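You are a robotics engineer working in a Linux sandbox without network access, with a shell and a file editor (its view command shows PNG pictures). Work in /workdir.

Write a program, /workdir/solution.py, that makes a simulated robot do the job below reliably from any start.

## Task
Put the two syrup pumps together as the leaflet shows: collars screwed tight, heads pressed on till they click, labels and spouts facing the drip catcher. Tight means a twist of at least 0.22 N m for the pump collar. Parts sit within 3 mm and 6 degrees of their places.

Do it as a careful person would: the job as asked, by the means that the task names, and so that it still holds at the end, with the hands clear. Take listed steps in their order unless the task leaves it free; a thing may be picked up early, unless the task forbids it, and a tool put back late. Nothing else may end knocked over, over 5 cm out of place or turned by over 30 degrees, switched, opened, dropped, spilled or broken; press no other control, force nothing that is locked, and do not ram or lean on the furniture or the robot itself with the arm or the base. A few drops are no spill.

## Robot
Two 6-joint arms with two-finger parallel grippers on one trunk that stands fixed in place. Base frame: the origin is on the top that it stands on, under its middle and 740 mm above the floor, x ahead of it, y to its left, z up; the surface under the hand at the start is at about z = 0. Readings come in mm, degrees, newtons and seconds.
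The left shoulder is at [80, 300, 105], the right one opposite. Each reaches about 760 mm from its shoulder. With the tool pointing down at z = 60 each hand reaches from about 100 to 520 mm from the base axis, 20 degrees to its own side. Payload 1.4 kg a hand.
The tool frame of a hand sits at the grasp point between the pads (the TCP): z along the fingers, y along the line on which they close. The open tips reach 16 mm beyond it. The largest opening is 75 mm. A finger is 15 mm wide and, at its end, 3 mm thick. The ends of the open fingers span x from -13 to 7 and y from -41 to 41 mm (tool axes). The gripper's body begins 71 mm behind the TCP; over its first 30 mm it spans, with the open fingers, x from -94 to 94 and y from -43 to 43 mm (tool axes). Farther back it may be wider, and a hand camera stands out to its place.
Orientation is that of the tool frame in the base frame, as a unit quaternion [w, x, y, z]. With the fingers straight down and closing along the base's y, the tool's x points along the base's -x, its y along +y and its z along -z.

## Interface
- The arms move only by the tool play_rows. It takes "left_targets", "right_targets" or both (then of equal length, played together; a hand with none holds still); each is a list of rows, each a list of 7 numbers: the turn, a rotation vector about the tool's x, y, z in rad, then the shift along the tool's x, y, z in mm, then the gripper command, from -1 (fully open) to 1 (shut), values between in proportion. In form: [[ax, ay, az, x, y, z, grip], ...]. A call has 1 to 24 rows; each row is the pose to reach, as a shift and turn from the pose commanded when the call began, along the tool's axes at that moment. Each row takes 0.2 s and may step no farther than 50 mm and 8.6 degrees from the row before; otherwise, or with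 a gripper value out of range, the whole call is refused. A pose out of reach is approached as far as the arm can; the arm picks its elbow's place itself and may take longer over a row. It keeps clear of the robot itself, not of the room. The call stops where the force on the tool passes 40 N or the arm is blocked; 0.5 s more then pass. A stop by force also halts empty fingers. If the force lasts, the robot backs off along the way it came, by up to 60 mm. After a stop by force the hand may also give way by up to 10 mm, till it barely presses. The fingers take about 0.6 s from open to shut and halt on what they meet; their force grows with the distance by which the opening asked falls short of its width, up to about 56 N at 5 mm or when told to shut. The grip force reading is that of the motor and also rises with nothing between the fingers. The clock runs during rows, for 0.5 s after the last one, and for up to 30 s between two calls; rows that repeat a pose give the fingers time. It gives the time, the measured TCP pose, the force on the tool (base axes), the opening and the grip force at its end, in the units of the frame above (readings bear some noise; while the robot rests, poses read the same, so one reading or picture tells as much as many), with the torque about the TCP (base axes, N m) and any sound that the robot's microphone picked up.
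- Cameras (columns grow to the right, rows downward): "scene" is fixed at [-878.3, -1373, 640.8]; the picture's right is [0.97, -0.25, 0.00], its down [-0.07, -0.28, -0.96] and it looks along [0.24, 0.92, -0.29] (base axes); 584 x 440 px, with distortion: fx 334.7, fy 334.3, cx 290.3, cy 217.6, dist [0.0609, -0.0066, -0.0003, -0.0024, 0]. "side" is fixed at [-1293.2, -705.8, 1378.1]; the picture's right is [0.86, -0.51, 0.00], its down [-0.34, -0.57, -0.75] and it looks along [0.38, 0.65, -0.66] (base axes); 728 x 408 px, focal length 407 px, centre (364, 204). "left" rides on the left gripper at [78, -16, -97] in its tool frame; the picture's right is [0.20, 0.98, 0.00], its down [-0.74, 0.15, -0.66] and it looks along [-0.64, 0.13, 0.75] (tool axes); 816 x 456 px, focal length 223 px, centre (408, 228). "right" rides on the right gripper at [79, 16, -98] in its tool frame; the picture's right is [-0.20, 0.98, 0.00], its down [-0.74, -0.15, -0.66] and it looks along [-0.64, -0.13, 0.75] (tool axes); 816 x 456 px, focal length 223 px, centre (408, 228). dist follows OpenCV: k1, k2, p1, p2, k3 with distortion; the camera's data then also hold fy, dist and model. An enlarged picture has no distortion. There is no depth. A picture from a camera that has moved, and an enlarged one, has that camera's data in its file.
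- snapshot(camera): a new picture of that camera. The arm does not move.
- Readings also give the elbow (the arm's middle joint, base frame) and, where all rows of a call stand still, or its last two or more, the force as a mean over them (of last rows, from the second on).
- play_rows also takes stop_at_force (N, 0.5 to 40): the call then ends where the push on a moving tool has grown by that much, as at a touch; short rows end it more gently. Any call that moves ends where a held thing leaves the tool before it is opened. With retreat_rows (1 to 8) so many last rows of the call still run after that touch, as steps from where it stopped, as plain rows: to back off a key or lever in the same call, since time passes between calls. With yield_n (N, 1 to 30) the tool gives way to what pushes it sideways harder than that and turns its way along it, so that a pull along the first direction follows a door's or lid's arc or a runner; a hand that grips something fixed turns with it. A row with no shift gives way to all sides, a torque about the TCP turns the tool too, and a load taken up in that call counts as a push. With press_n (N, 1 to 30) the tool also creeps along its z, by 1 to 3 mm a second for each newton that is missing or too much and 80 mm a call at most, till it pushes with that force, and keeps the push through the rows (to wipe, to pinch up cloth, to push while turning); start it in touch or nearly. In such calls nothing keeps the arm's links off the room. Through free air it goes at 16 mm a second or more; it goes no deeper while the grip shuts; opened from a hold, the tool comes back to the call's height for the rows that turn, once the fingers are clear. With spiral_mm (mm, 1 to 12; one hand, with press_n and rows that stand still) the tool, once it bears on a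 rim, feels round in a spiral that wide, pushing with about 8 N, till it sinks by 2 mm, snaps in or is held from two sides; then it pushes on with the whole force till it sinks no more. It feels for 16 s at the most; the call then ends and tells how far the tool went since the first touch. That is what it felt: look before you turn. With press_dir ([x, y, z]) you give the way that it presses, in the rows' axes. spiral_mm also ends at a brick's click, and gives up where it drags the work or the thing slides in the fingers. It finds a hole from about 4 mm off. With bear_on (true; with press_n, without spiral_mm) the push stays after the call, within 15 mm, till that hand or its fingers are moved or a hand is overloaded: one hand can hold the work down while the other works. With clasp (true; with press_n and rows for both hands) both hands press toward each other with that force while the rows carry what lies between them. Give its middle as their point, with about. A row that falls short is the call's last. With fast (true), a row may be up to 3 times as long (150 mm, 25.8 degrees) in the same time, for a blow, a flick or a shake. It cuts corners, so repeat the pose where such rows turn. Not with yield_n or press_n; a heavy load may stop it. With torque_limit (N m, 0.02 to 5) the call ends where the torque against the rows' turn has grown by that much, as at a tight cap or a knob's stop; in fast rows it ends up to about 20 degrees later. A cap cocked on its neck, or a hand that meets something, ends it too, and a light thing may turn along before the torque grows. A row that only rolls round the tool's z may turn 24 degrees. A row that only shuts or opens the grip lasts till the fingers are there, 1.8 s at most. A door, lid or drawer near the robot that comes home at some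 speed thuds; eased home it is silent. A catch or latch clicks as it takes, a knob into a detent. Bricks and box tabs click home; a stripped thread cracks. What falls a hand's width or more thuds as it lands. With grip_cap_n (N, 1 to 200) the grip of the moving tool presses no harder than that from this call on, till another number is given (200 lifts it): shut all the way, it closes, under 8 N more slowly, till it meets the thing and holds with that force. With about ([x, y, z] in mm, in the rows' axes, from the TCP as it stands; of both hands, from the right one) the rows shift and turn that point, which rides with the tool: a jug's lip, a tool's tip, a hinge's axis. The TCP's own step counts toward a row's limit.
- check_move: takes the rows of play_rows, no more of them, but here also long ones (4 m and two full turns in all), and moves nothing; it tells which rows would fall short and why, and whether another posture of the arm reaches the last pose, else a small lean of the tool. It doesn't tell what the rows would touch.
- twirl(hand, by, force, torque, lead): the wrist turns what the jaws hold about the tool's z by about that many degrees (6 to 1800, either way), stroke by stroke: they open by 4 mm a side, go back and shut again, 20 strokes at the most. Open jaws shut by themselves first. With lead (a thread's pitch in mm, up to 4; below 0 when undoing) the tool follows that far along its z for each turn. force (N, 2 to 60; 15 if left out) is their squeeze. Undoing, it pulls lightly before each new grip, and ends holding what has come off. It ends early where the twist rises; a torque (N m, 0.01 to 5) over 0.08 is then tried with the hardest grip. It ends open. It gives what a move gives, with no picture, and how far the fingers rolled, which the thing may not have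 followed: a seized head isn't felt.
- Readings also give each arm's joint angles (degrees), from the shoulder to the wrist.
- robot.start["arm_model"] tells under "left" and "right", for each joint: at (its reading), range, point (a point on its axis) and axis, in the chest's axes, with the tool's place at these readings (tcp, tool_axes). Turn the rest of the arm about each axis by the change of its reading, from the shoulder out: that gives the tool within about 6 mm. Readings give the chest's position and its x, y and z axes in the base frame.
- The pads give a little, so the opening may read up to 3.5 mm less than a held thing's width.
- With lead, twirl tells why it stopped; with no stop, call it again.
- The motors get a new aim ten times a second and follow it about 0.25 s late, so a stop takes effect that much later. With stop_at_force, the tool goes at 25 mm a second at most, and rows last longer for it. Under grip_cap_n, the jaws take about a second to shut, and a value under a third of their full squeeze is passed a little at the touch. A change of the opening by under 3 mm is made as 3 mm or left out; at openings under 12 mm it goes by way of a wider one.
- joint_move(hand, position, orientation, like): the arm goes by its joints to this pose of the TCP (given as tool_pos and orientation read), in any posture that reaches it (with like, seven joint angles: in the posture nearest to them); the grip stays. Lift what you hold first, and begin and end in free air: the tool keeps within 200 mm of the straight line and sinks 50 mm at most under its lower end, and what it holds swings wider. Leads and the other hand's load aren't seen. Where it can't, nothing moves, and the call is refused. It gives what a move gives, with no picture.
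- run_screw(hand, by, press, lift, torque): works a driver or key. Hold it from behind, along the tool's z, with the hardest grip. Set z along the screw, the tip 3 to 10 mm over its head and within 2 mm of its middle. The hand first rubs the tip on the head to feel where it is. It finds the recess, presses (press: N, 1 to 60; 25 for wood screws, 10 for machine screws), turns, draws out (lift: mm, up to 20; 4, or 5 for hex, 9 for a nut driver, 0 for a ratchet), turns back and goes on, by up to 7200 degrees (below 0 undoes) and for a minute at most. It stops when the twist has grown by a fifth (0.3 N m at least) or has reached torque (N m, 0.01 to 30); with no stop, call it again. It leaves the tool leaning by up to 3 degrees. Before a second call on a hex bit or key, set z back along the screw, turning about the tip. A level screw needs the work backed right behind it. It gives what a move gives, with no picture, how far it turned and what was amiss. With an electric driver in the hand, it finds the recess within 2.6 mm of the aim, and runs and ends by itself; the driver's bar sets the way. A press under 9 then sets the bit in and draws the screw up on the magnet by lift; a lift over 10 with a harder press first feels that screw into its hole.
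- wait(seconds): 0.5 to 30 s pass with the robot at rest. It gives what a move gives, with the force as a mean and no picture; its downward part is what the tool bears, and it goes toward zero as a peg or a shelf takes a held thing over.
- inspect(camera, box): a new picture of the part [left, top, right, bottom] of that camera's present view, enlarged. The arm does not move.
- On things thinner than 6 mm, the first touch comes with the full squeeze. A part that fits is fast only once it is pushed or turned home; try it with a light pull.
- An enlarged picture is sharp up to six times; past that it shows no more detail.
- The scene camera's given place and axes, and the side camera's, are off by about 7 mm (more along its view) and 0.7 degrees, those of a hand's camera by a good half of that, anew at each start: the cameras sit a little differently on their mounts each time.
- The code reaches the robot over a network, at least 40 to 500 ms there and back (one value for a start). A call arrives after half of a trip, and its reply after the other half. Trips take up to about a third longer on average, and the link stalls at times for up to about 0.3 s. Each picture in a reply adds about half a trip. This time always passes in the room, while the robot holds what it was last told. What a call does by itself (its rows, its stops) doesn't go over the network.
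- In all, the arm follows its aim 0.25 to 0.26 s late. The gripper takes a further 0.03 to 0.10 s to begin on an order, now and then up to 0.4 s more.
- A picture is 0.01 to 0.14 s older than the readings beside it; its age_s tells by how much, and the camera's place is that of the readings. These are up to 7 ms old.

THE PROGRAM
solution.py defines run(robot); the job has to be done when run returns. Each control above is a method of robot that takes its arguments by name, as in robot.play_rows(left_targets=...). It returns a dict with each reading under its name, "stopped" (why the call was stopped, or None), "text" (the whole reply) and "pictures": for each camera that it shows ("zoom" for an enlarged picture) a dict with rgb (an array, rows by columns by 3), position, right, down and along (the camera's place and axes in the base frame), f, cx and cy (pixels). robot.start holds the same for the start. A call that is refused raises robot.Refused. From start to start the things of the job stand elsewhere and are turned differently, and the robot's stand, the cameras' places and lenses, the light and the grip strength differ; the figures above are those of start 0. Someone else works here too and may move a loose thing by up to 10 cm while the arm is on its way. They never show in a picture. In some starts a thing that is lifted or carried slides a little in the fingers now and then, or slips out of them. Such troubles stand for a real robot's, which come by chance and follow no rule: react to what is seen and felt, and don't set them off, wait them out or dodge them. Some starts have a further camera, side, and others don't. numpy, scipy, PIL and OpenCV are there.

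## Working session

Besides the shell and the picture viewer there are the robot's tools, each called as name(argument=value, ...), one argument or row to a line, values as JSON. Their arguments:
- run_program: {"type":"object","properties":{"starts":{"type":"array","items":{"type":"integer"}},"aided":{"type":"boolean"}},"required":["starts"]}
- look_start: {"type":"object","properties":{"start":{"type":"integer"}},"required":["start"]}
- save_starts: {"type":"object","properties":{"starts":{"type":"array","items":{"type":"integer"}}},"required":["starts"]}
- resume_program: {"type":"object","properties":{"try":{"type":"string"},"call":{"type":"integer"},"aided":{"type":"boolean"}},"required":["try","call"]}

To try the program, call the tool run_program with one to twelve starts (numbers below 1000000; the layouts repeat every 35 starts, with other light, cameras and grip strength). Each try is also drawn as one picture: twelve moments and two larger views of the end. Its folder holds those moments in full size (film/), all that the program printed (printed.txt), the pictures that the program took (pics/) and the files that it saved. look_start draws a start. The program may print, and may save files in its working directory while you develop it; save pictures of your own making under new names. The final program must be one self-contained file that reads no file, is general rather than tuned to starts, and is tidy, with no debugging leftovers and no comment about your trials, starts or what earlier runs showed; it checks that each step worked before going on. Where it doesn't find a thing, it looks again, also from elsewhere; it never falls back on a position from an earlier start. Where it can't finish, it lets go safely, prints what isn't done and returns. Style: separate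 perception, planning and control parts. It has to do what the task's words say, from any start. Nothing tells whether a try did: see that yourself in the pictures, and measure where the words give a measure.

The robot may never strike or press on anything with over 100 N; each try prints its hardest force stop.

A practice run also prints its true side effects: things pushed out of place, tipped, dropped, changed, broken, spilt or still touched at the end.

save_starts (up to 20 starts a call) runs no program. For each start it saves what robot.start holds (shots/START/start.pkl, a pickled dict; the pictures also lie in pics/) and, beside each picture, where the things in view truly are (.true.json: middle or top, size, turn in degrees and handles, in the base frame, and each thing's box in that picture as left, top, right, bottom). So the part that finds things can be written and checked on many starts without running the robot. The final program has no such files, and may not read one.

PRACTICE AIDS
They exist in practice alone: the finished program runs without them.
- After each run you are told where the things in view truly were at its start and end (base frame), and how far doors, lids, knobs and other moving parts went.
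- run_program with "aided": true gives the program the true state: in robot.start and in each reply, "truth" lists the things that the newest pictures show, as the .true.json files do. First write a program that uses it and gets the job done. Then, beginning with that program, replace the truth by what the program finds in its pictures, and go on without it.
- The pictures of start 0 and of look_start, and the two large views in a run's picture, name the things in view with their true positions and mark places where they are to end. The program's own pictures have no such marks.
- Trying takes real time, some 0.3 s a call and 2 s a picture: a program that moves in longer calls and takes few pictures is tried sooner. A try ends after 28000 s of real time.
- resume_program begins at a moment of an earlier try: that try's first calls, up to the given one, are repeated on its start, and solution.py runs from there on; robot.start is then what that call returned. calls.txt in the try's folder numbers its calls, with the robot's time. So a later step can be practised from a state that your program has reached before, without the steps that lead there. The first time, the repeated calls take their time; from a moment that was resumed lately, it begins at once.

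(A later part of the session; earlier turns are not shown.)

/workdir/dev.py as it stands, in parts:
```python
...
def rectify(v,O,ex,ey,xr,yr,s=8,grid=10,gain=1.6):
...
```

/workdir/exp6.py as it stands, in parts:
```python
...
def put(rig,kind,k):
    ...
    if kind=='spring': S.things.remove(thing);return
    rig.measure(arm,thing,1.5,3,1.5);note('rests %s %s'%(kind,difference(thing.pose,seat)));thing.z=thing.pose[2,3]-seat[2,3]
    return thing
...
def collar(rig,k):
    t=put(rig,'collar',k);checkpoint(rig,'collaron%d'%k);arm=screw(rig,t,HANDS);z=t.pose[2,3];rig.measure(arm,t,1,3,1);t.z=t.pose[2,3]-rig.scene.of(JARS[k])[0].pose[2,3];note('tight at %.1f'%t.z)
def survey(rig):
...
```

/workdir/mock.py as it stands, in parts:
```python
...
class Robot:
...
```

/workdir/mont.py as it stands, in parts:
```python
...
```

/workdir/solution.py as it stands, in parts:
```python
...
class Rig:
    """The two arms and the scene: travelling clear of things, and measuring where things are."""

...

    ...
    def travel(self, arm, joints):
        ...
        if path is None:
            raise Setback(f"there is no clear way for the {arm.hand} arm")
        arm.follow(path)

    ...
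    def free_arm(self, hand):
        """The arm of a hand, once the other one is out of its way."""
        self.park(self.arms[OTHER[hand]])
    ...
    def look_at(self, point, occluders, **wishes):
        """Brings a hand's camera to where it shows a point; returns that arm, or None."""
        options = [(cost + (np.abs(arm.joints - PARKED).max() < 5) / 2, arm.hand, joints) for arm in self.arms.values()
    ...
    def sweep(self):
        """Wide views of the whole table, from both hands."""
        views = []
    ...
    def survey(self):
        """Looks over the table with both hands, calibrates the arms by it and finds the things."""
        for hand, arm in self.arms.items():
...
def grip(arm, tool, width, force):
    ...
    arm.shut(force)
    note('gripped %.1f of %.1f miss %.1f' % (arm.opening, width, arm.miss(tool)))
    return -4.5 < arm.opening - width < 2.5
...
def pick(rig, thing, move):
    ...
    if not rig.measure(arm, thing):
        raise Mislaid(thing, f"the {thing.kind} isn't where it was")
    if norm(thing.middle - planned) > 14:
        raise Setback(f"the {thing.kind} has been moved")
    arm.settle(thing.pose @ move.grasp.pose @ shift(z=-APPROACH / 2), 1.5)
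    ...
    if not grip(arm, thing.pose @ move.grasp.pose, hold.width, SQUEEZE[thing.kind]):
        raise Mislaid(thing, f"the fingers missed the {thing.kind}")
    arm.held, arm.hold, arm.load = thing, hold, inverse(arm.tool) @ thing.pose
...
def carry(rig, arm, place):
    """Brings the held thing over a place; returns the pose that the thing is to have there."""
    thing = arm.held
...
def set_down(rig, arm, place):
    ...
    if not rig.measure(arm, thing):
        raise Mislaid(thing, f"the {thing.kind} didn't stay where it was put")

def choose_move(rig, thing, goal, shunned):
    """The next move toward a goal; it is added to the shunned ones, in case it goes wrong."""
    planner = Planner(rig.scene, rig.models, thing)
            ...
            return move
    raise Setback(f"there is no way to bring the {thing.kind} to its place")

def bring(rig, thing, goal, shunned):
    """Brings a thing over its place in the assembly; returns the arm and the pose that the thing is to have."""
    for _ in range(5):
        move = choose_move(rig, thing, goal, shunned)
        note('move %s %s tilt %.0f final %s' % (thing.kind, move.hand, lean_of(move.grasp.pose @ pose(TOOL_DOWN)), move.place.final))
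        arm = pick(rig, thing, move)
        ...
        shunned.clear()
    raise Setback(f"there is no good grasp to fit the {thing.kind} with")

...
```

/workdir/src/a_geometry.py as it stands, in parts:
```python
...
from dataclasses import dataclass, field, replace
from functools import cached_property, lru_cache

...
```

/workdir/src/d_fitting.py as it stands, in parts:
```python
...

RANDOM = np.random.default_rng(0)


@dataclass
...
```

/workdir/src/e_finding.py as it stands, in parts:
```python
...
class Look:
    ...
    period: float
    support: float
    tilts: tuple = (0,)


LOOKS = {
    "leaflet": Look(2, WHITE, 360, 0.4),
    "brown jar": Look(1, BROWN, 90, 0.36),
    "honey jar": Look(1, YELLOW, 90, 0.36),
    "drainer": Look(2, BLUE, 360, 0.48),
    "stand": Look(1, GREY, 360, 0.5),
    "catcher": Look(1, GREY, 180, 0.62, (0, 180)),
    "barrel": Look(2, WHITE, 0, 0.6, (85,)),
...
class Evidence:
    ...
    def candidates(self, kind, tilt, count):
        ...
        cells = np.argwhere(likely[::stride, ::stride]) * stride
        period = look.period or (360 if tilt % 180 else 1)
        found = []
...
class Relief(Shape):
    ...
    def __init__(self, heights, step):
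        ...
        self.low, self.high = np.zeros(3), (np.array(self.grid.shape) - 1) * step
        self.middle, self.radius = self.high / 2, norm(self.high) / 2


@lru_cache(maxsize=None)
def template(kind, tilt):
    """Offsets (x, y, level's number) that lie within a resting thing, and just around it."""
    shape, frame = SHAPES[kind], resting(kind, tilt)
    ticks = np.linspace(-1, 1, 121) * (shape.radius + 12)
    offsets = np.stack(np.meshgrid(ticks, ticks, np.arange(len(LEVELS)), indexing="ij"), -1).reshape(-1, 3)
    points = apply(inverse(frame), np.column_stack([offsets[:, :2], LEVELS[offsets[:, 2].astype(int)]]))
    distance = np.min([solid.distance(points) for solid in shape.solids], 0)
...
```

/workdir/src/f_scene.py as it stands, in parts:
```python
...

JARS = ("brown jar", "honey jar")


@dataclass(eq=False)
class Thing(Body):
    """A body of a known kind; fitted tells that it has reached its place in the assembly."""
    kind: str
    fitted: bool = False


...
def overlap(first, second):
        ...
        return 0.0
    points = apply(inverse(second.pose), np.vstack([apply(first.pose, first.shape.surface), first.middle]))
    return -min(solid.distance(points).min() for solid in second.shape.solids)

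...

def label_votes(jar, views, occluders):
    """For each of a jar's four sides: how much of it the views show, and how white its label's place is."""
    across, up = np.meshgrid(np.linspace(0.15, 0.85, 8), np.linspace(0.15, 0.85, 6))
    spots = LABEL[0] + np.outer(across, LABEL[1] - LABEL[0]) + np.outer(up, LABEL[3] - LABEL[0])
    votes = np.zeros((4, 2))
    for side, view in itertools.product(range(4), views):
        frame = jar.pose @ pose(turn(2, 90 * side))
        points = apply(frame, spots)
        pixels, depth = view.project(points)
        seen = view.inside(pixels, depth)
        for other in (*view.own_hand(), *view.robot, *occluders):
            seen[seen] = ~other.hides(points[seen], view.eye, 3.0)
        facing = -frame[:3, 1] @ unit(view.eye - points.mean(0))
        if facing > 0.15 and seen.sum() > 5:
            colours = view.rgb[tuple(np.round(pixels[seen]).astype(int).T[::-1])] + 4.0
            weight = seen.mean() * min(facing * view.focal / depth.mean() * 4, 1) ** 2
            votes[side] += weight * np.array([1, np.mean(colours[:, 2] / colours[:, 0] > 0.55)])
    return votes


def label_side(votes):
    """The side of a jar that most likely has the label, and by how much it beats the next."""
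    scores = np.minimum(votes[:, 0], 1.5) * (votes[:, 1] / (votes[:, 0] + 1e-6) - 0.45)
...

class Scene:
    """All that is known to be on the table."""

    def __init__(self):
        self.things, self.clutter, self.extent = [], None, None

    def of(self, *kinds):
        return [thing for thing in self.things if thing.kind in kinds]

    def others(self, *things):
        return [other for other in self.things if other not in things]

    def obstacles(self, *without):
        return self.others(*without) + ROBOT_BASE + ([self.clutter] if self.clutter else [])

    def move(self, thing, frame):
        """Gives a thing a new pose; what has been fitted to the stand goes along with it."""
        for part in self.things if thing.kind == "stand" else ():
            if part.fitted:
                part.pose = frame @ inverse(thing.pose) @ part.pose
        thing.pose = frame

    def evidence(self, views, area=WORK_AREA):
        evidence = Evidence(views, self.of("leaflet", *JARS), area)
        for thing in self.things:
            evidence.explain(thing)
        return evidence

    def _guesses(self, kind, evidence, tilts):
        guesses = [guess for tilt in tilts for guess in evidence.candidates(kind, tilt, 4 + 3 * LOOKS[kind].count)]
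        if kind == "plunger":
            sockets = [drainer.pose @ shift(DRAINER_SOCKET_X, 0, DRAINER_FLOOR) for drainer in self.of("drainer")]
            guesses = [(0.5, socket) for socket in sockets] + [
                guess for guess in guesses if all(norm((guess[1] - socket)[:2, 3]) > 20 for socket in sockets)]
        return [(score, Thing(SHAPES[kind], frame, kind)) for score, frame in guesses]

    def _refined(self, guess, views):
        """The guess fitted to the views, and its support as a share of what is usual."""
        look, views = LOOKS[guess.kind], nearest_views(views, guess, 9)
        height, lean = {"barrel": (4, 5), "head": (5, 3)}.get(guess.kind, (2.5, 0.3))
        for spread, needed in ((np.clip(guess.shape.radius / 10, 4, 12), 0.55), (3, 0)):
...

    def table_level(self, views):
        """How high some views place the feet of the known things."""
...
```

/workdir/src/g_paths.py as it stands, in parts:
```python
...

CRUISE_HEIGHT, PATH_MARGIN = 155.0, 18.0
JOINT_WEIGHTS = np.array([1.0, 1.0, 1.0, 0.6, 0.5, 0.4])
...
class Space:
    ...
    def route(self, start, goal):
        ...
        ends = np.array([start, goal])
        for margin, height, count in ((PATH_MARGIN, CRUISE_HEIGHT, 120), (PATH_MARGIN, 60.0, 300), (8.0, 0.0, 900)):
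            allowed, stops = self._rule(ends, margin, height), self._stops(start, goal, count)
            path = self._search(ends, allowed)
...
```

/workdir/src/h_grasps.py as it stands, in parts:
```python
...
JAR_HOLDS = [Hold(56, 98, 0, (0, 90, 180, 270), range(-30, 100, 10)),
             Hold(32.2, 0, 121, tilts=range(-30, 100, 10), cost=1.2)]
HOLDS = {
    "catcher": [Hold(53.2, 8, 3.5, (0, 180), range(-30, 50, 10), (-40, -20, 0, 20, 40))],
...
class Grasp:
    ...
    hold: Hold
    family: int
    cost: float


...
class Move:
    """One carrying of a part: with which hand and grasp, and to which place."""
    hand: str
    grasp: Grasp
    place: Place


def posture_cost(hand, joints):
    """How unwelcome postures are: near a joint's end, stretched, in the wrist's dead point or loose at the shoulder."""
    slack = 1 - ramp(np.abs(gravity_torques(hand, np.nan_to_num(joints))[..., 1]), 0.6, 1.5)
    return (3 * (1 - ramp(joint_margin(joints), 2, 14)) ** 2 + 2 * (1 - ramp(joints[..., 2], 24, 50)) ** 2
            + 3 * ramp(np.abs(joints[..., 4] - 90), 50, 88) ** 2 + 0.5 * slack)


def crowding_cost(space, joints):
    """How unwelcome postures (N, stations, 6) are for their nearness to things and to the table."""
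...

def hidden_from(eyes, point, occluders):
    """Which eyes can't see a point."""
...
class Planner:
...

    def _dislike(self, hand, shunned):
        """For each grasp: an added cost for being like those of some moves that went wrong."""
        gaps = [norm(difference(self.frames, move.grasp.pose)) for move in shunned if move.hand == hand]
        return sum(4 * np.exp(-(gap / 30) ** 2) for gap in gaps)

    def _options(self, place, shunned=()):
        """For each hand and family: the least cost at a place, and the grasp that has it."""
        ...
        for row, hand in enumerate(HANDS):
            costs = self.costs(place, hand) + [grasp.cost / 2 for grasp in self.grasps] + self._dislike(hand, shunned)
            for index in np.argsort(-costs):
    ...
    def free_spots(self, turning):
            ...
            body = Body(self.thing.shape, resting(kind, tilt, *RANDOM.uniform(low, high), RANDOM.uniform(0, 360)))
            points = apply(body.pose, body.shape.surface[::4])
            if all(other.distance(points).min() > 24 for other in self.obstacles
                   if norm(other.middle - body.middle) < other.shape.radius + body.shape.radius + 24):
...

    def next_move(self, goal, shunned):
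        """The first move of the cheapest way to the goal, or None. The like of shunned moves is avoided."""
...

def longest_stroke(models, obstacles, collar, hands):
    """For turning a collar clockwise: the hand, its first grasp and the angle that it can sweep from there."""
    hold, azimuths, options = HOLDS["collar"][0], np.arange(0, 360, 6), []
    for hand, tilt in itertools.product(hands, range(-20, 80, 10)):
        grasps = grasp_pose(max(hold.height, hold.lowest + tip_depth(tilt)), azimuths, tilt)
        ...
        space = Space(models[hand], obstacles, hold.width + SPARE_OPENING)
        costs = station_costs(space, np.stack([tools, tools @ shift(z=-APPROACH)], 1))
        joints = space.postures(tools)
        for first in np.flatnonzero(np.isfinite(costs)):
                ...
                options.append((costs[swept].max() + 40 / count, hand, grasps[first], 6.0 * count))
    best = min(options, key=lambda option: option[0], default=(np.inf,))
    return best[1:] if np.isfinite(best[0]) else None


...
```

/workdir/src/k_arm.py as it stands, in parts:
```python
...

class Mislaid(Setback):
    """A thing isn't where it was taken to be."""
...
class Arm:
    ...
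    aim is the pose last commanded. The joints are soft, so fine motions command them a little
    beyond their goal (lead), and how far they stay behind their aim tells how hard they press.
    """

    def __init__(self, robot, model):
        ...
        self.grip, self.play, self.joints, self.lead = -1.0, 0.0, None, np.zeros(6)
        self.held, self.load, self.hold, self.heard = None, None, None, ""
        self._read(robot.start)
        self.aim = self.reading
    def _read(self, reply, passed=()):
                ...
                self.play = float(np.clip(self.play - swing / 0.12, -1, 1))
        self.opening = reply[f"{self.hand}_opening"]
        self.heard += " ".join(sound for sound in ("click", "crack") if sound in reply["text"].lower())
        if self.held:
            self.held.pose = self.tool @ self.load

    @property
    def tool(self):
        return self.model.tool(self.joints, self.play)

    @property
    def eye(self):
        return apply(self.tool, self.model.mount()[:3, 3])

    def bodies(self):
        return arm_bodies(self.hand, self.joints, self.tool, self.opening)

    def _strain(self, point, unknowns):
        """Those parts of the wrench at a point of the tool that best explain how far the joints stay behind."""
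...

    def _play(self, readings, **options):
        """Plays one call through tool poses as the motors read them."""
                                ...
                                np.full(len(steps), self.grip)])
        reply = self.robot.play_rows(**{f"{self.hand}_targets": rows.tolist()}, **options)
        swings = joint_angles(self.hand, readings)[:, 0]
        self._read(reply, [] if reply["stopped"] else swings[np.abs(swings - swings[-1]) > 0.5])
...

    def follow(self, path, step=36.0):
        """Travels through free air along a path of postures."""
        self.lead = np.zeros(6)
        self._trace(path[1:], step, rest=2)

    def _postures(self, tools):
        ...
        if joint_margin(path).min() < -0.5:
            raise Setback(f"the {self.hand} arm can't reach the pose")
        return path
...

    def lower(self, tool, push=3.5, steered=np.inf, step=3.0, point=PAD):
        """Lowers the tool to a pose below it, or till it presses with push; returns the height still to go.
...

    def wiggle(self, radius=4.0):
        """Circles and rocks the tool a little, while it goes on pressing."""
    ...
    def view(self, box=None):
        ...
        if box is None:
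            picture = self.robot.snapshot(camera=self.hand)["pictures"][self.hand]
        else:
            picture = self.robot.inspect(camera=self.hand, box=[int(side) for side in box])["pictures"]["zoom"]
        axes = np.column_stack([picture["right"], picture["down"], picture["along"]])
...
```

```bash
cd /workdir && cat > lab.py <<'E'
exec(open('dev.py').read())
rows=[]
for run in RUNS:
    V,M=calibrated(run);S=load_scene(run);G,T=aligned_truth(run)
    for jar in S.of(*JARS):
        tb=[b for k,b in T if k==jar.kind][0]
        k=int(np.round(wrap(yaw_of(tb.pose)-yaw_of(jar.pose))/90));jar.pose=jar.pose@pose(turn(2,90*k))
        votes=label_votes(jar,V,S.others(jar));print(run,jar.kind,votes.T.ravel(),label_side(votes))
        ims=[]
        for side in range(4):
            fr=jar.pose@pose(turn(2,90*side));c=apply(fr,(0,-28,75));best=[]
            for v in V:
                f=-fr[:3,1]@unit(v.eye-c);px,d=v.project(c)
                if f>0.15 and v.inside(px,d,8) and not any(o.hides(c[None],v.eye,3)[0] for o in (*v.own_hand(),*v.robot,*S.others(jar))): best.append((f*v.focal/d,v))
            best=[b[1] for b in sorted(best,key=lambda b:-b[0])[:1]]
            for j in range(1):
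                ims.append(rectify(best[j],apply(fr,(0,-28,0)),fr[:3,0],fr[:3,2],(-30,30),(35,115),1.5,1000,1.4) if j<len(best) else np.zeros((120,90,3),np.uint8))
        rows.append(np.hstack(ims+[np.full((120,8,3),255,np.uint8)]))
grid(rows,4)
E
OMP_NUM_THREADS=1 python3 lab.py
```

```text
008_start0 brown jar [0.   1.   0.77 3.47 0.   0.   0.   0.  ] (np.int64(0), np.float64(0.347236740901423))
008_start0 honey jar [4.1  0.09 0.   4.9  3.1  0.   0.   0.  ] (np.int64(0), np.float64(0.45859223499547486))
008_start1 brown jar [0.99 2.   2.95 2.   0.92 0.   0.   0.  ] (np.int64(0), np.float64(1.1533843396952352))
008_start1 honey jar [0.   4.   2.43 1.   0.   0.   0.   0.  ] (np.int64(0), np.float64(0.45))
008_start4 brown jar [0.   0.26 4.2  4.48 0.   0.08 1.43 0.  ] (np.int64(0), np.float64(0.035401572550443364))
008_start4 honey jar [0.   2.73 6.83 1.97 0.   0.   0.   0.01] (np.int64(0), np.float64(0.6686874640189159))
008_start5 brown jar [0.   3.43 2.75 1.   0.   0.   0.   0.  ] (np.int64(0), np.float64(0.45))
008_start5 honey jar [1.42 0.   2.5  3.72 1.31 0.   0.   0.  ] (np.int64(0), np.float64(0.6722887305005606))
008_start8 brown jar [2.   5.32 4.43 0.   1.96 0.   0.   0.  ] (np.int64(0), np.float64(0.7937492656253671))
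008_start8 honey jar [0.   2.8  4.98 1.42 0.   0.   0.   0.  ] (np.int64(0), np.float64(0.6387564481044135))
008_start9 brown jar [0.   1.   0.8  3.12 0.   0.   0.07 0.  ] (np.int64(0), np.float64(0.2882408038892884))
008_start9 honey jar [3.19 7.44 3.67 0.   3.06 0.   0.   0.  ] (np.int64(0), np.float64(0.7620556561041517))
008_start13 brown jar [1.6  2.67 3.29 0.   1.6  0.   0.   0.  ] (np.int64(0), np.float64(0.8249990652099564))
008_start13 honey jar [1.   0.   3.34 3.21 0.85 0.   0.   0.  ] (np.int64(0), np.float64(0.4041658125008542))
008_start17 brown jar [1.52 4.   0.84 0.85 1.52 0.   0.02 0.  ] (np.int64(0), np.float64(1.1840749445584149))
008_start17 honey jar [0.85 0.99 3.18 0.26 0.71 0.   0.   0.  ] (np.int64(0), np.float64(0.44015701293547277))
```

View /workdir/pics/a.png

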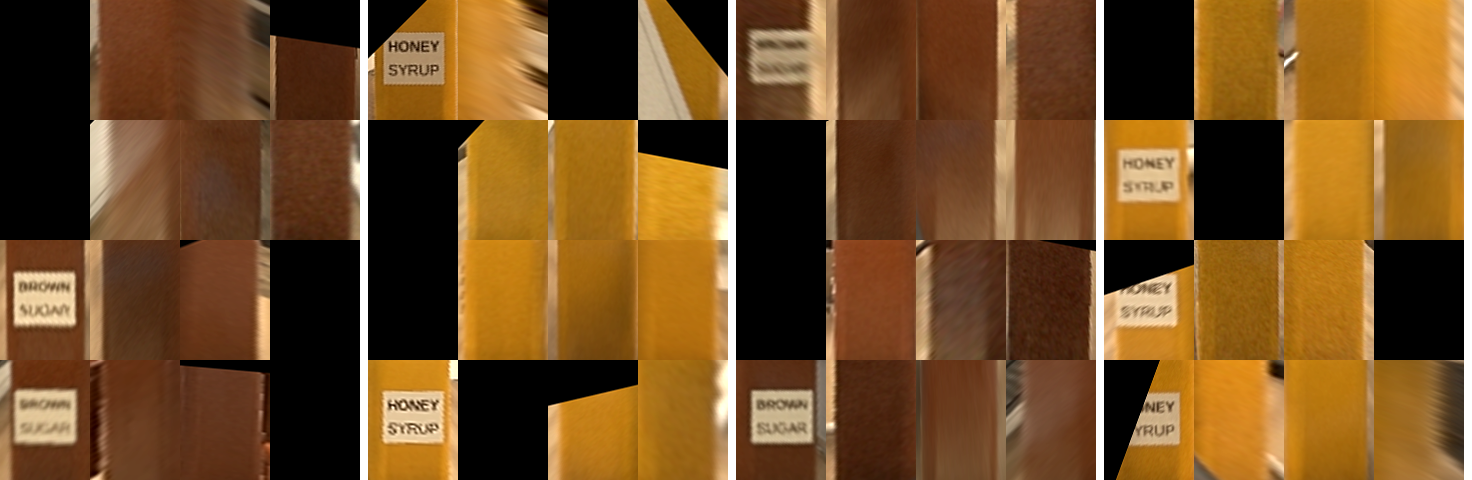

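```bash
cd /workdir && cp -r src /tmp/src_before_job && python3 - <<'E'
import re
p='src/f_scene.py';s=open(p).read()
a=s.index('def label_votes');b=s.index('def label_side')
s=s[:a]+'''def label_votes(jar, views, occluders):
    """For each of a jar's four sides: how much of it the views show, and how much of that shows a label's edge."""
    spots = np.array([[(x, LABEL[0, 1], edge + way * step) for x in np.linspace(-15, 15, 8)
                       for edge, way in ((LABEL[0, 2], 1), (LABEL[2, 2], -1))] for step in (5.0, -6.0)])
    votes = np.zeros((4, 2))
    for side, view in itertools.product(range(4), views):
        frame = jar.pose @ pose(turn(2, 90 * side))
        points = apply(frame, spots.reshape(-1, 3))
        pixels, depth = view.project(points)
        seen = view.inside(pixels, depth)
        for other in (*view.own_hand(), *view.robot, *occluders):
            seen[seen] = ~other.hides(points[seen], view.eye, 3.0)
        seen, facing = seen.reshape(2, -1).all(0), -frame[:3, 1] @ unit(view.eye - points.mean(0))
        if facing > 0.15 and seen.sum() > 3:
            column, row = np.round(pixels.reshape(2, -1, 2)[:, seen]).astype(int).transpose(2, 0, 1)
            within, beside = smoothed(view, 1)[row, column, 2] + 6
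            weight = seen.mean() * min(facing * view.focal / depth.mean() * 4, 1) ** 2
            votes[side] += weight * np.array([1, np.mean(within > 1.6 * beside)])
    return votes


'''+s[b:]
open(p,'w').write(s)
E
OMP_NUM_THREADS=1 python3 lab.py
```

```text
008_start0 brown jar [0.   1.   0.77 3.13 0.   0.   0.   0.  ] (np.int64(0), np.float64(0.3472367409014235))
008_start0 honey jar [3.87 0.09 0.   3.88 3.81 0.   0.   0.  ] (np.int64(0), np.float64(0.8016733561375117))
008_start1 brown jar [0.8  2.   2.95 2.   0.8  0.   0.   0.  ] (np.int64(0), np.float64(1.117270034997293))
008_start1 honey jar [0.   4.   2.32 1.   0.   0.   0.   0.  ] (np.int64(0), np.float64(0.45))
008_start4 brown jar [0.   0.26 4.2  4.48 0.   0.   0.04 0.  ] (np.int64(0), np.float64(0.11585866925996931))
008_start4 honey jar [0.   2.73 6.43 1.6  0.   0.   0.   0.  ] (np.int64(0), np.float64(0.675))
008_start5 brown jar [0.   3.31 2.75 1.   0.   0.03 0.   0.  ] (np.int64(0), np.float64(0.45))
008_start5 honey jar [1.42 0.   2.44 3.72 1.05 0.   0.   0.  ] (np.int64(0), np.float64(0.41291726845919524))
008_start8 brown jar [1.94 5.18 4.3  0.   1.94 0.   0.   0.  ] (np.int64(0), np.float64(0.8249992258068511))
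008_start8 honey jar [0.   2.52 4.25 1.62 0.   0.   0.   0.  ] (np.int64(0), np.float64(0.675))
008_start9 brown jar [0.   1.   0.8  3.12 0.   0.   0.   0.  ] (np.int64(0), np.float64(0.3617689554144006))
008_start9 honey jar [2.74 6.89 3.49 0.   2.74 0.   0.   0.  ] (np.int64(0), np.float64(0.8249994522765245))
008_start13 brown jar [1.53 2.67 3.29 0.   1.48 0.   0.   0.  ] (np.int64(0), np.float64(0.7780495071911232))
008_start13 honey jar [1.   0.   2.78 3.23 1.   0.   0.   0.  ] (np.int64(0), np.float64(0.549999000001))
008_start17 brown jar [1.52 4.   0.83 0.85 1.39 0.   0.   0.  ] (np.int64(0), np.float64(1.0696282939600745))
008_start17 honey jar [1.   0.87 3.13 0.26 1.   0.   0.   0.  ] (np.int64(0), np.float64(0.6661985088704612))
```

```bash
cd /workdir && df -h . | tail -1; du -sh runs runs/016_start4 runs/016_start4/pics runs/016_start4/film; python3 - <<'E'
import pickle
L=pickle.load(open('runs/017_start4/log.pkl','rb'))
for n,name,kw,r in L:
    if 'heard' in r['text']: print(n,list(r.keys()),r.get('heard'));print(r['text'][-200:])
import glob,collections
c=collections.Counter()
for f in glob.glob('runs/01*/log.pkl'):
    for e in pickle.load(open(f,'rb')):
        if len(e)==4:
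            for l in e[3].get('text','').split('\n'):
                if not l.startswith(('left_','right_','chest','time','left j','right j')) and 'times; it' not in l: c[''.join(ch for ch in l if not ch.isdigit())[:170]]+=1
for k,v in c.most_common(25): print(v,k)
E
```

```text
/dev/vda        252G  4.2G   77G   6% /
2.4G	runs
1095 ['stopped', 'text', 'time', 'left_tool_pos', 'left_orientation', 'left_wrist_force', 'left_mean force', 'left_wrist_torque', 'left_opening', 'left_finger_force', 'left_joint angles', 'left_elbow', 'right_tool_pos', 'right_orientation', 'right_wrist_force', 'right_mean force', 'right_wrist_torque', 'right_opening', 'right_finger_force', 'right_joint angles', 'right_elbow', "left joints allow a turn about the tool's z of", 'chest position', 'chest axes', 'heard', 'truth', 'pictures'] snap
20.0, 338.0]
left joints allow a turn about the tool's z of: [130.0, -110.0]
chest position: [0.2, 0.1, 105.0]
chest axes: [[1.0, 0.0, 0.0003], [0.0, 1.0, 0.0003], [-0.0003, -0.0003, 1.0]]
heard: snap
1179 ['stopped', 'text', 'time', 'left_tool_pos', 'left_orientation', 'left_wrist_force', 'left_mean force', 'left_wrist_torque', 'left_opening', 'left_finger_force', 'left_joint angles', 'left_elbow', 'right_tool_pos', 'right_orientation', 'right_wrist_force', 'right_mean force', 'right_wrist_torque', 'right_opening', 'right_finger_force', 'right_joint angles', 'right_elbow', "left joints allow a turn about the tool's z of", 'chest position', 'chest axes', 'heard', 'truth', 'pictures'] snap
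20.0, 338.0]
left joints allow a turn about the tool's z of: [100.0, -140.0]
chest position: [0.2, 0.1, 105.0]
chest axes: [[1.0, 0.0, 0.0002], [0.0, 1.0, 0.0002], [-0.0002, -0.0002, 1.0]]
heard: snap
620 taken
3 left hand out of reach, approached as far as the arm can: row  (row : the arm would meet the robot's body; short by . mm and . degrees)
2 heard: snap
1 stopped in row  (left hand): the held thing left the tool; the commanded pose is now the measured one
1 stopped in row  (right hand): the held thing left the tool; the commanded pose is now the measured one
1 right hand out of reach, approached as far as the arm can: row  (row : the arm would meet the robot's body; short by . mm and . degrees)
1 left hand out of reach, approached as far as the arm can: row  (row : the arm can't take that pose from this posture; short by . mm and . degrees)
```

```bash
cd /workdir && python3 - <<'E'
def sub(p,*pairs):
    s=open(p).read()
    for a,b in zip(pairs[::2],pairs[1::2]):
        assert s.count(a)==1,(p,a[:60],s.count(a));s=s.replace(a,b)
    open(p,'w').write(s)
def between(p,a,b,new):
    s=open(p).read();i=s.index(a);j=s.index(b,i) if b else len(s);open(p,'w').write(s[:i]+new+s[j:])
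open('edit.py','w').write('''def sub(p,*pairs):
    p='/workdir/src/'+p;s=open(p).read()
    for a,b in zip(pairs[::2],pairs[1::2]):
        assert s.count(a)==1,(p,a[:60],s.count(a));s=s.replace(a,b)
    open(p,'w').write(s)
def between(p,a,b,new):
    p='/workdir/src/'+p;s=open(p).read();i=s.index(a);j=s.index(b,i) if b else len(s);open(p,'w').write(s[:i]+new+s[j:])
''')
p='src/k_arm.py'
sub(p,'''        self.held, self.load, self.hold, self.heard = None, None, None, ""
''','''        self.held, self.load, self.hold, self.clicked = None, None, None, False
''',
'''        self.opening = reply[f"{self.hand}_opening"]
        self.heard += " ".join(sound for sound in ("click", "crack") if sound in reply["text"].lower())
''','''        self.opening, self.twist = reply[f"{self.hand}_opening"], reply[f"{self.hand}_wrist_torque"][2]
        self.clicked |= any(sound in str(reply.get("heard")) for sound in ("click", "snap"))
''',
'''        reply = self.robot.play_rows(**{f"{self.hand}_targets": rows.tolist()}, **options)
''','''        reply = self._call(self.robot.play_rows, **{f"{self.hand}_targets": rows.tolist()}, **options)
''',
'''            picture = self.robot.snapshot(camera=self.hand)["pictures"][self.hand]
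''','''            picture = self._call(self.robot.snapshot, camera=self.hand)["pictures"][self.hand]
''',
'''            picture = self.robot.inspect(camera=self.hand, box=[int(side) for side in box])["pictures"]["zoom"]
''','''            picture = self._call(self.robot.inspect, camera=self.hand, box=box.tolist())["pictures"]["zoom"]
''',
'''    def follow(self, path, step=36.0):
        """Travels through free air along a path of postures."""
        self.lead = np.zeros(6)
        self._trace(path[1:], step, rest=2)
''','''    def follow(self, path):
        """Travels through free air along a path of postures."""
        self.lead = np.zeros(6)
        self._trace(path[1:], 22.0 if self.held else 36.0, rest=2)
''',
'''    beyond their goal (lead), and how far they stay behind their aim tells how hard they press.
''','''    beyond their goal (lead), and how far they stay behind their aim tells how hard they press.
    load is the pose of the held thing in the tool frame, twist the torque on the tool about the vertical.
''')
between(p,'    def _strain(','    def _play(','''    def force(self):
        """The force at the pads that best explains how far the joints stay behind their aim."""
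        lag = np.nan_to_num(joint_angles(self.hand, self.aim) - self.joints)
        give = levers(self.hand, self.joints, PAD)[:, :3] / JOINT_STIFFNESS[:, None]
        return np.linalg.lstsq(give / JOINT_STICKING[:, None], lag / JOINT_STICKING, rcond=None)[0]

    def _call(self, control, **arguments):
        try:
            return control(**arguments)
        except self.robot.Refused as refusal:
            raise Setback(f"the robot refused a call: {refusal}") from refusal

''')
between(p,'    def lower(','    def wiggle(','''    def lower(self, tool, push=3.0, steered=np.inf, step=3.0, point=PAD):
        """Lowers the tool to a pose below it, or till a push doesn't get it further; returns the height still to go.

        It is steered sideways as long as it is higher than steered above that pose.
        """
        asked = left = self.tool[2, 3] - tool[2, 3]
        pushing = 0.0
        while left > 0.4 and pushing <= push:
            if left > steered and not pushing:
                self.steer(self.level_with(tool))
            asked = left - 2.5 if pushing else max(asked - min(step, max(left, 1.5)), left - step - 2.5)
            self.through(moved(tool, (0, 0, asked))[None], 8.0, (0, 0, -pushing), point)
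            before, left = left, self.tool[2, 3] - tool[2, 3]
            note('  lower left %.1f asked %.1f push %.1f side %s strain %s' % (left, asked, pushing, (self.tool - tool)[:2, 3], self.force()))
            pushing = pushing + 1.5 if before - left < 0.9 and left - asked > 1.5 else max(pushing - 1.5, 0.0)
        return left

''')
E
cat > src/l_rig.py <<'E'
# ======================================================================================
# Control: both arms among the things
# ======================================================================================

SURVEY_POSTURES = np.array([[20, -25, 127, 35, 37, 86], [16, -9, 110, 59, 50, 110], [-6, 23, 29, 79, 112, 111],
                            [-81, 3, 98, 76, 48, 109], [-54, -20, 87, 77, 101, -101], [3, -11, 109, 79, 133, -101],
                            [53, -2, 94, 75, 134, -96], [19, -11, 112, 73, 135, -102]], float)
PARKED = np.array([-50.0, -28.0, 75.0, 55.0, 90.0, 0.0])
UNSEEN = Body(Shape([box((420, 900), span(900), (0, 285))]), shift())
FAIR_SUPPORT, GOOD_SUPPORT = 0.42, 0.6


class Rig:
    """The two arms and the scene: travelling clear of things, and measuring where things are."""

    def __init__(self, robot):
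        self.calibration, self.scene = Calibration(), Scene()
        self.models = self.calibration.models
        self.arms = {hand: Arm(robot, self.models[hand]) for hand in HANDS}

    def space(self, arm):
        obstacles = self.scene.obstacles(arm.held) + self.arms[OTHER[arm.hand]].bodies()
        if not self.scene.things:
            return Space(arm.model, obstacles + [UNSEEN], arm.opening, floor=CRUISE_HEIGHT)
        if arm.held is None:
            return Space(arm.model, obstacles, arm.opening)
        return Space(arm.model, obstacles, arm.opening, Body(arm.held.shape, arm.load), keep_level=arm.held.is_open)

    def travel(self, arm, joints):
        path = self.space(arm).route(arm.joints, joints) if np.isfinite(joints).all() else None
        if path is None:
            raise Setback(f"there is no clear way for the {arm.hand} arm")
        arm.follow(path)

    def travel_to(self, arm, tool):
        self.travel(arm, arm.model.motor_angles(tool))

    def withdraw(self, arm):
        """Takes an empty hand straight back or up, whichever leads clearest of things."""
        space, start = self.space(arm), arm.tool
        ways = np.array([blend(start, moved(start @ shift(z=-back * APPROACH), UP * up * APPROACH), np.linspace(0.1, 1, 8))
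                         for back, up in ((1, 0), (0.7, 0.7), (0, 1), (0.5, 0), (0, 0.5))])
        room = space.clearance(space.postures(ways))
        if space.clearance(arm.joints[None])[0] < PATH_MARGIN and room.min(1).max() > -20:
            arm.line(ways[np.argmax(room.min(1) + 0.1 * room.mean(1)), -1])

    def park(self, arm):
        if not arm.is_at(PARKED):
            self.travel(arm, PARKED)

    def parked_bodies(self, hand):
        return arm_bodies(hand, PARKED, self.models[hand].tool(PARKED), FULL_OPENING)

    def free_arm(self, hand):
        """The arm of a hand, once the other one is out of its way."""
        self.park(self.arms[OTHER[hand]])
        return self.arms[hand]

    def view(self, arm, box=None):
        view = arm.view(box)
        view.robot = ROBOT_BASE + link_bodies(arm.hand, arm.joints) + self.arms[OTHER[arm.hand]].bodies()
        return view

    def close_up(self, arm, points, pad):
        """An enlarged picture of some points with room around them, as far as the camera has them in view."""
        local = apply(inverse(arm.tool @ arm.model.mount()), points)
        depth = np.maximum(local[:, 2:], 20.0)
        pixels, room = local[:, :2] / depth * WIDE_FOCAL + WIDE_SIZE / 2, pad / depth * WIDE_FOCAL
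        low, high = (np.clip(side, 0, WIDE_SIZE) for side in ((pixels - room).min(0), (pixels + room).max(0)))
        size = WIDE_SIZE * max(((high - low) / WIDE_SIZE).max(), 1 / 6)
        corner = np.clip((low + high - size) / 2, 0, WIDE_SIZE - size)
        return self.view(arm, np.round([*corner, *corner + size]).astype(int))

    def look_at(self, point, occluders, **wishes):
        """Brings a hand's camera to where it shows a point; returns that arm, or None."""
        options = [(cost + arm.is_at(PARKED) / 2, arm.hand, joints) for arm in self.arms.values()
                   for cost, joints in viewpoints(self.space(arm), arm.joints, point, occluders, **wishes)]
        for _, hand, joints in sorted(options, key=lambda option: option[0])[:4]:
            with suppress(Setback):
                self.travel(self.free_arm(hand), joints)
                return self.arms[hand]
        return None

    def look_around(self, spot, count):
        """Wide views of a spot on the table, from some sides."""
        views = []
        for azimuth in RANDOM.uniform(0, 360) + np.linspace(0, 360, count, endpoint=False):
            arm = self.look_at(np.append(spot, 10.0), self.scene.of("leaflet"), facing=turn(2, azimuth)[:, 0],
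                               distance=290.0, elevations=(50, 80))
            views += [self.view(arm)] if arm else []
        return views

    def sweep(self):
        """Wide views of the whole table, from both hands."""
        views = []
        for hand in HANDS:
            arm = self.free_arm(hand) if self.scene.things else self.arms[hand]
            for posture in SURVEY_POSTURES:
                if not self.scene.things or self.space(arm).clearance(posture[None])[0] > PATH_MARGIN:
                    with suppress(Setback):
                        self.travel(arm, posture)
                        views.append(self.view(arm))
            self.park(arm)
        return views

    def survey(self):
        """Looks over the table with both hands, calibrates the arms by it and finds the things."""
        for hand, arm in self.arms.items():
            arm.line(pose(turn(1, -25) @ TOOL_DOWN, (340, 300 * SIDE[hand], 235)), 30.0)
        views, kinds = self.sweep(), list(LOOKS)
        for view in views:
            self.calibration.add(view)
        self.calibration.solve()
        self.scene.take_stock(kinds[:3], views)
        self.scene.take_stock(kinds[3:6], views)
        for hand in HANDS:
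            self.calibration.lower(hand, self.scene.table_level([view for view in views if view.hand == hand]))
        for thing in self.scene.things:
            thing.pose = moved(thing.pose, (0, 0, -thing.pose[2, 3]))
        self.scene.take_stock(kinds[1:], views)
        self.scene.map_the_rest(views)
        for jar in self.scene.of(*JARS):
            self.scene.face_label(jar, views)
        note('survey missing %s' % self.scene.missing())

    def search_around(self, lost):
        """Looks for a thing around its last place, and for whatever else has moved there."""
        spot = lost.middle[:2]
        self.scene.forget(lost)
        views = self.look_around(spot, 4)
        self.scene.update(views, np.clip(spot + [[-200], [200]], *WORK_AREA))
        note('searched around %s: missing %s' % (spot, self.scene.missing()))

    def search_everywhere(self, count):
        """Looks over the whole table again, and from near by at some spots of it."""
        views = self.sweep()
        for spot in self.scene.unexplained_spots(count):
            views += self.look_around(spot, 2)
        self.scene.update(views, WORK_AREA)
        self.scene.map_the_rest(views)
        note('searched everywhere: missing %s' % self.scene.missing())

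    def read_label(self, jar):
        """Looks at the sides of a standing jar till it is clear which one has the label."""
        views = []
        for _ in range(6):
            votes = label_votes(jar, views, self.scene.others(jar))
            for side in np.argsort(np.minimum(votes[:, 0], 1.5) - 2 * np.minimum(votes[:, 1], 1)):
                frame = jar.pose @ pose(turn(2, 90 * side))
                arm = self.look_at(apply(frame, LABEL[:4].mean(0)), self.scene.things, facing=-frame[:3, 1],
                                   elevations=(10, 55))
                if arm:
                    views.append(self.view(arm))
                    break
            if self.scene.face_label(jar, views):
                break

    def measure(self, arm, thing, spread=3.0, height=2.0, lean=None):
        """Measures a resting thing anew, near where it is taken to be; returns the fit that a close-up gives."""
        views, fits = [self.close_up(arm, thing.points, 6 + 2 * spread)], []
        lean = lean or (2.0 if thing.kind in ("barrel", "plunger") or thing.is_tumbled else 0.4)
        for looseness in (1, 2.5):
            motions = loose_freedom(thing, spread * looseness, height * looseness ** 0.5, lean * looseness)
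            fits.append(fit_pose(thing, motions, views, self.scene.others(thing)))
            note('measure', thing, fits[-1], views, self.scene.others(thing))
            if fits[0].support > GOOD_SUPPORT:
                break
        fit = max(fits, key=lambda fit: fit.support + 0.03 * (fit is fits[0]))
        if fit.shown:
            self.scene.move(thing, fit.pose)
        return fit

    def confirm(self, thing, *wishes):
        """Measures a resting thing with a camera that is near it, else from elsewhere; tells whether it is there."""
        top = np.append(thing.middle[:2], thing.bounds[1][2] + 2)
        if any(self.measure(arm, thing, *wishes).shown for arm in self.arms.values() if norm(arm.eye - top) < 220):
            return True
        for azimuth in RANDOM.uniform(0, 360) + np.array([0, 180]):
            arm = self.look_at(top, self.scene.others(thing), facing=turn(2, azimuth)[:, 0], distance=170.0)
            if arm and self.measure(arm, thing, *wishes).shown:
                return True
        return False

    def measure_held(self, arm):
        """Measures how the held thing sits between the fingers."""
        thing, fits = arm.held, []
        views = [self.close_up(arm, thing.points, 12.0)]
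        for looseness in (1.0, 3.0, 7.0):
            motions = freedom([1.0, 2.5 * looseness, 1.0], [1.2 * looseness, 0.6, 1.2 * looseness], arm.tool[:3, :3])
            fits.append(fit_pose(thing, motions, views, self.scene.others(thing), apply(arm.tool, PAD)))
            note('held', thing, fits[-1], views, self.scene.others(thing), arm.tool)
            if fits[-1].support > GOOD_SUPPORT + 0.08 * (looseness == 1):
                break
        fit = max(fits, key=lambda fit: fit.support + 0.03 * (fit is fits[0]))
        if fit.shown:
            thing.pose, arm.load = fit.pose, inverse(arm.tool) @ fit.pose
E
```

```text
(no output)
```

```bash
cd /workdir && python3 - <<'E'
from edit import *
sub('d_fitting.py','''RANDOM = np.random.default_rng(0)
''','''RANDOM = np.random.default_rng(0)
FAIR_SUPPORT, GOOD_SUPPORT = 0.42, 0.6
''','''    support: float
    seen: int
''','''    support: float
    seen: int

    @property
    def shown(self):
        return self.seen > 20 and self.support > FAIR_SUPPORT

    @property
    def refuted(self):
        return self.seen > 60 and self.support < 0.75 * FAIR_SUPPORT
''')
sub('l_rig.py','''FAIR_SUPPORT, GOOD_SUPPORT = 0.42, 0.6
''','''UNSURE = Shape([lathe((0, 130), (JAR_TOP, 130))])
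''','''        self.scene.forget(lost)
        views = self.look_around(spot, 4)
''','''        self.scene.forget(lost)
        self.scene.unsure = [Body(UNSURE, shift(*spot))]
        views = self.look_around(spot, 4)
''','''        for spot in self.scene.unexplained_spots(count):
            views += self.look_around(spot, 2)
''','''        for y in np.linspace(*self.scene.extent[:, 1], count):
            views += self.look_around(RANDOM.uniform((150, y - 80), (500, y + 80)), 2)
''','keep_level=arm.held.is_open','keep_level=arm.held.is_standing_jar')
sub('k_arm.py','''    def bodies(self):
''','''    def is_at(self, joints):
        return np.abs(self.joints - joints).max() < 5

    def bodies(self):
''')
sub('b_shapes.py','''    @property
    def bounds(self):
''','''    @property
    def points(self):
        return apply(self.pose, self.shape.surface)

    @property
    def bounds(self):
''')
sub('e_finding.py','Look(1, BROWN, 90, 0.36)','Look(1, BROWN, 90, 0.36, (0, 90))','Look(1, YELLOW, 90, 0.36)','Look(1, YELLOW, 90, 0.36, (0, 90))',
 'period = look.period or (360 if tilt % 180 else 1)','period = 360 if tilt % 180 else look.period or 1',
 '''        self.middle, self.radius = self.high / 2, norm(self.high) / 2
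''','''        self.middle, self.radius = self.high / 2, norm(self.high) / 2

    def without(self, bodies):
        """The relief cleared where bodies, posed in its frame, stand."""
        heights = self.heights.copy()
        for body in bodies:
            low, high = np.maximum(np.array(body.bounds)[:, :2] / self.step + [[-2], [3]], 0).astype(int)
            heights[low[0]:high[0], low[1]:high[1]] = -1
        return Relief(heights, self.step)
''')
sub('f_scene.py','''    """A body of a known kind; fitted tells that it has reached its place in the assembly."""
    kind: str
    fitted: bool = False
''','''    """A body of a known kind.

    fitted: it has reached its place in the assembly. label_known: its frame has the label on the -y side.
    """
    kind: str
    fitted: bool = False
    label_known: bool = False

    @property
    def is_tumbled(self):
        return abs(lean_of(self.pose) - LOOKS[self.kind].tilts[0]) > 10

    @property
    def is_standing_jar(self):
        return self.kind in JARS and not self.is_tumbled
''','''    points = apply(inverse(second.pose), np.vstack([apply(first.pose, first.shape.surface), first.middle]))
''','''    points = apply(inverse(second.pose), np.vstack([first.points, first.middle]))
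''')
between('f_scene.py','def label_side','    def evidence(','''class Scene:
    """All that is known to be on the table.

    lost: things whose places aren't known any more. unsure: regions to keep out of till they are found.
    """

    def __init__(self):
        self.things, self.lost, self.unsure, self.clutter, self.extent = [], [], [], None, None

    def of(self, *kinds):
        return [thing for thing in self.things if thing.kind in kinds]

    def others(self, *things):
        return [other for other in self.things if other not in things]

    def obstacles(self, *without):
        return self.others(*without) + ROBOT_BASE + self.unsure + ([self.clutter] if self.clutter else [])

    def missing(self):
        return [kind for kind in ("stand", *HOLDS) if len(self.of(kind)) < LOOKS[kind].count]

    def move(self, thing, frame):
        """Gives a thing a new pose; what has been fitted to the stand goes along with it."""
        for part in self.things if thing.kind == "stand" else ():
            if part.fitted:
                part.pose = frame @ inverse(thing.pose) @ part.pose
        thing.pose = frame

    def forget(self, thing):
        if thing in self.things:
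            self.things.remove(thing)
            self.lost.append(thing)

    def _add(self, found):
        """Takes in a thing that was found, as one that had been lost if there is one of its kind."""
        for thing in [thing for thing in self.lost if thing.kind == found.kind][:1]:
            self.lost.remove(thing)
            self.move(thing, found.pose)
            found, thing.label_known = thing, False
        self.things.append(found)
        if self.clutter:
            local = Body(found.shape, inverse(self.clutter.pose) @ found.pose)
            self.clutter.shape = self.clutter.shape.without([local])

''')
between('f_scene.py','    def _refined(','    def table_level(','''    def _refined(self, guess, views, any_way_up):
        """The guess fitted to the views, and its support as a share of what is usual."""
        look, views = LOOKS[guess.kind], nearest_views(views, guess, 9)
        height, lean = {"barrel": (4, 5), "head": (5, 3)}.get(guess.kind, (2.5, 0.3))
        if any_way_up and guess.kind in HOLDS:
            height, lean = height + RANDOM.uniform(0, 6), lean + RANDOM.uniform(0, 9)
        for spread, needed in ((np.clip(guess.shape.radius / 10, 4, 12), 0.55), (3, 0)):
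            fit = fit_pose(guess, loose_freedom(guess, spread, height, lean), views, self.things, most=100)
            guess, support = replace(guess, pose=fit.pose), fit.support / look.support * (fit.seen > 30)
            if support < needed:
                break
        return guess, support

    def _has_room(self, thing, others):
        nested = (("plunger", "drainer"), ("drainer", "plunger"))
        return all(overlap(thing, other) < 4 and norm(thing.middle - other.middle) > 10 for other in others
                   if (thing.kind, other.kind) not in nested and not (thing.kind == "stand" and other.fitted))

    def _best_apart(self, found, count):
        """The best of the found things that leave room for each other and for the known ones."""
        chosen = []
        for _, support, thing in sorted(found, key=lambda entry: -entry[0]):
            if support > LEAST_SHARE and len(chosen) < count and self._has_room(thing, self.things + [c for _, c in chosen]):
                chosen.append((support, thing))
        return chosen

    def _search(self, kind, evidence, views, any_way_up):
        """Adds the things of a kind that are missing, as far as the views show them."""
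        look, missing, found = LOOKS[kind], LOOKS[kind].count - len(self.of(kind)), []
        guesses = self._guesses(kind, evidence, look.tilts if any_way_up else look.tilts[:1])
        for attempt, share in enumerate((0, 1 / 2, 1 / 4, 3 / 4, 0, 1 / 2)):
            for score, guess in guesses:
                spin = share * (720 if guess.is_tumbled and kind in JARS else look.period)
                jitter = RANDOM.normal(size=6) * (0, 0, 3, 2, 2, 0) * attempt + (0, 0, spin, 0, 0, 0)
                pivot = guess.pose[:3, 3] if kind == "head" else guess.middle
                thing, support = self._refined(replace(guess, pose=displaced(guess.pose, pivot, jitter)), views, any_way_up)
                found.append((support + 0.6 * score, support, thing))
            chosen = self._best_apart(found, missing)
            sure = [thing for support, thing in chosen if support > 1]
            if kind == "leaflet" or (len(sure) == missing and kind not in JARS):
                break
            guesses = guesses[:1] if sure and kind in JARS else [
                (score, guess) for score, guess in guesses if score > 0.5 * guesses[0][0]
                and all(norm(guess.middle - thing.middle) > thing.shape.radius for thing in sure)]
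        for support, thing in chosen:
            note('found %s s%.2f lean %.0f at %s' % (kind, support, lean_of(thing.pose), thing.middle))
            self._add(thing)
            evidence.explain(thing)

    def take_stock(self, kinds, views, area=WORK_AREA, any_way_up=False):
        """Searches the views for the things of some kinds that are missing."""
        evidence = self.evidence(views, area)
        for kind in kinds:
            if len(self.of(kind)) < LOOKS[kind].count:
                self._search(kind, evidence, views, any_way_up)

    def _is_gone(self, thing, views):
        fit = fit_pose(thing, loose_freedom(thing, 3, 2.5, 1.5), nearest_views(views, thing, 6), self.others(thing), most=100)
        return fit.seen > 50 and fit.support < 0.8 * LOOKS[thing.kind].support

    def update(self, views, area):
        """Brings what is known of an area up to date with new views."""
        doubted = [thing for thing in self.of(*list(LOOKS)[1:]) if not thing.fitted
                   and (np.clip(thing.middle[:2], *area) == thing.middle[:2]).all() and self._is_gone(thing, views)]
        for thing in doubted:
            self.forget(thing)
        note('doubted %s' % [thing.kind for thing in doubted])
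        self.take_stock(list(LOOKS)[1:], views, area, any_way_up=True)
        for thing in doubted:
            if thing in self.lost and self._has_room(thing, self.things):
                self.lost.remove(thing)
                self.things.append(thing)
        for jar in self.of(*JARS):
            self.face_label(jar, views)
        self.unsure = []

    def face_label(self, jar, views):
        """Turns a jar's frame so that the label is on its -y side; tells whether that side is known."""
        if not jar.label_known:
            seen, labelled = label_votes(jar, views, self.others(jar)).T
            scores = np.minimum(seen, 1.5) * (labelled / (seen + 1e-6) - 0.45)
            second, first = np.argsort(scores)[-2:]
            note('label %s %s %s' % (jar.kind, seen, labelled))
            if scores[first] - scores[second] > 0.3:
                jar.pose, jar.label_known = jar.pose @ pose(turn(2, 90 * first)), True
        return jar.label_known

''')
sub('f_scene.py','''JARS = ("brown jar", "honey jar")
''','''JARS = ("brown jar", "honey jar")
LEAST_SHARE = 0.68
''','''        return [(score, Thing(SHAPES[kind], frame, kind)) for score, frame in guesses]
''','''        return [(score, Thing(SHAPES[kind], frame, kind)) for score, frame in sorted(guesses, key=lambda guess: -guess[0])]
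''')
sub('g_paths.py','''        for margin, height, count in ((PATH_MARGIN, CRUISE_HEIGHT, 120), (PATH_MARGIN, 60.0, 300), (8.0, 0.0, 900)):
''','''        heights = (CARRY_HEIGHT, CARRY_HEIGHT) if self.load else (CRUISE_HEIGHT, 60.0)
        for margin, height, count in zip((PATH_MARGIN, PATH_MARGIN, 8.0), (*heights, 0.0), (120, 300, 900)):
''','CRUISE_HEIGHT, PATH_MARGIN = 155.0, 18.0','CRUISE_HEIGHT, CARRY_HEIGHT, PATH_MARGIN = 155.0, 20.0, 18.0')
sub('h_grasps.py','''             Hold(32.2, 0, 121, tilts=range(-30, 100, 10), cost=1.2)]
''','''             Hold(32.2, 0, 121, tilts=range(-30, 100, 10), cost=1.2),
             Hold(56, 72, 0, (0, 90, 180, 270), range(40, 140, 10), cost=0.3, for_fitting=False)]
''','''    """One carrying of a part: with which hand and grasp, and to which place."""
    hand: str
    grasp: Grasp
    place: Place
''','''    """One carrying of a part: with which hand and grasp, and to which place."""
    hand: str
    grasp: Grasp
    place: Place


def lift_to_free(scene, thing):
    """How far a thing has to be lifted straight up to be out of whatever it is in."""
    for lift in np.arange(LIFT, 180, 10):
        lifted = Body(thing.shape, moved(thing.pose, UP * (lift - 8)))
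        if all(max(overlap(lifted, other), overlap(other, lifted)) < 0.5 for other in scene.others(thing)):
            break
    return lift
''')
between('h_grasps.py','    def next_move(','def longest_stroke','''    def _start(self, lift):
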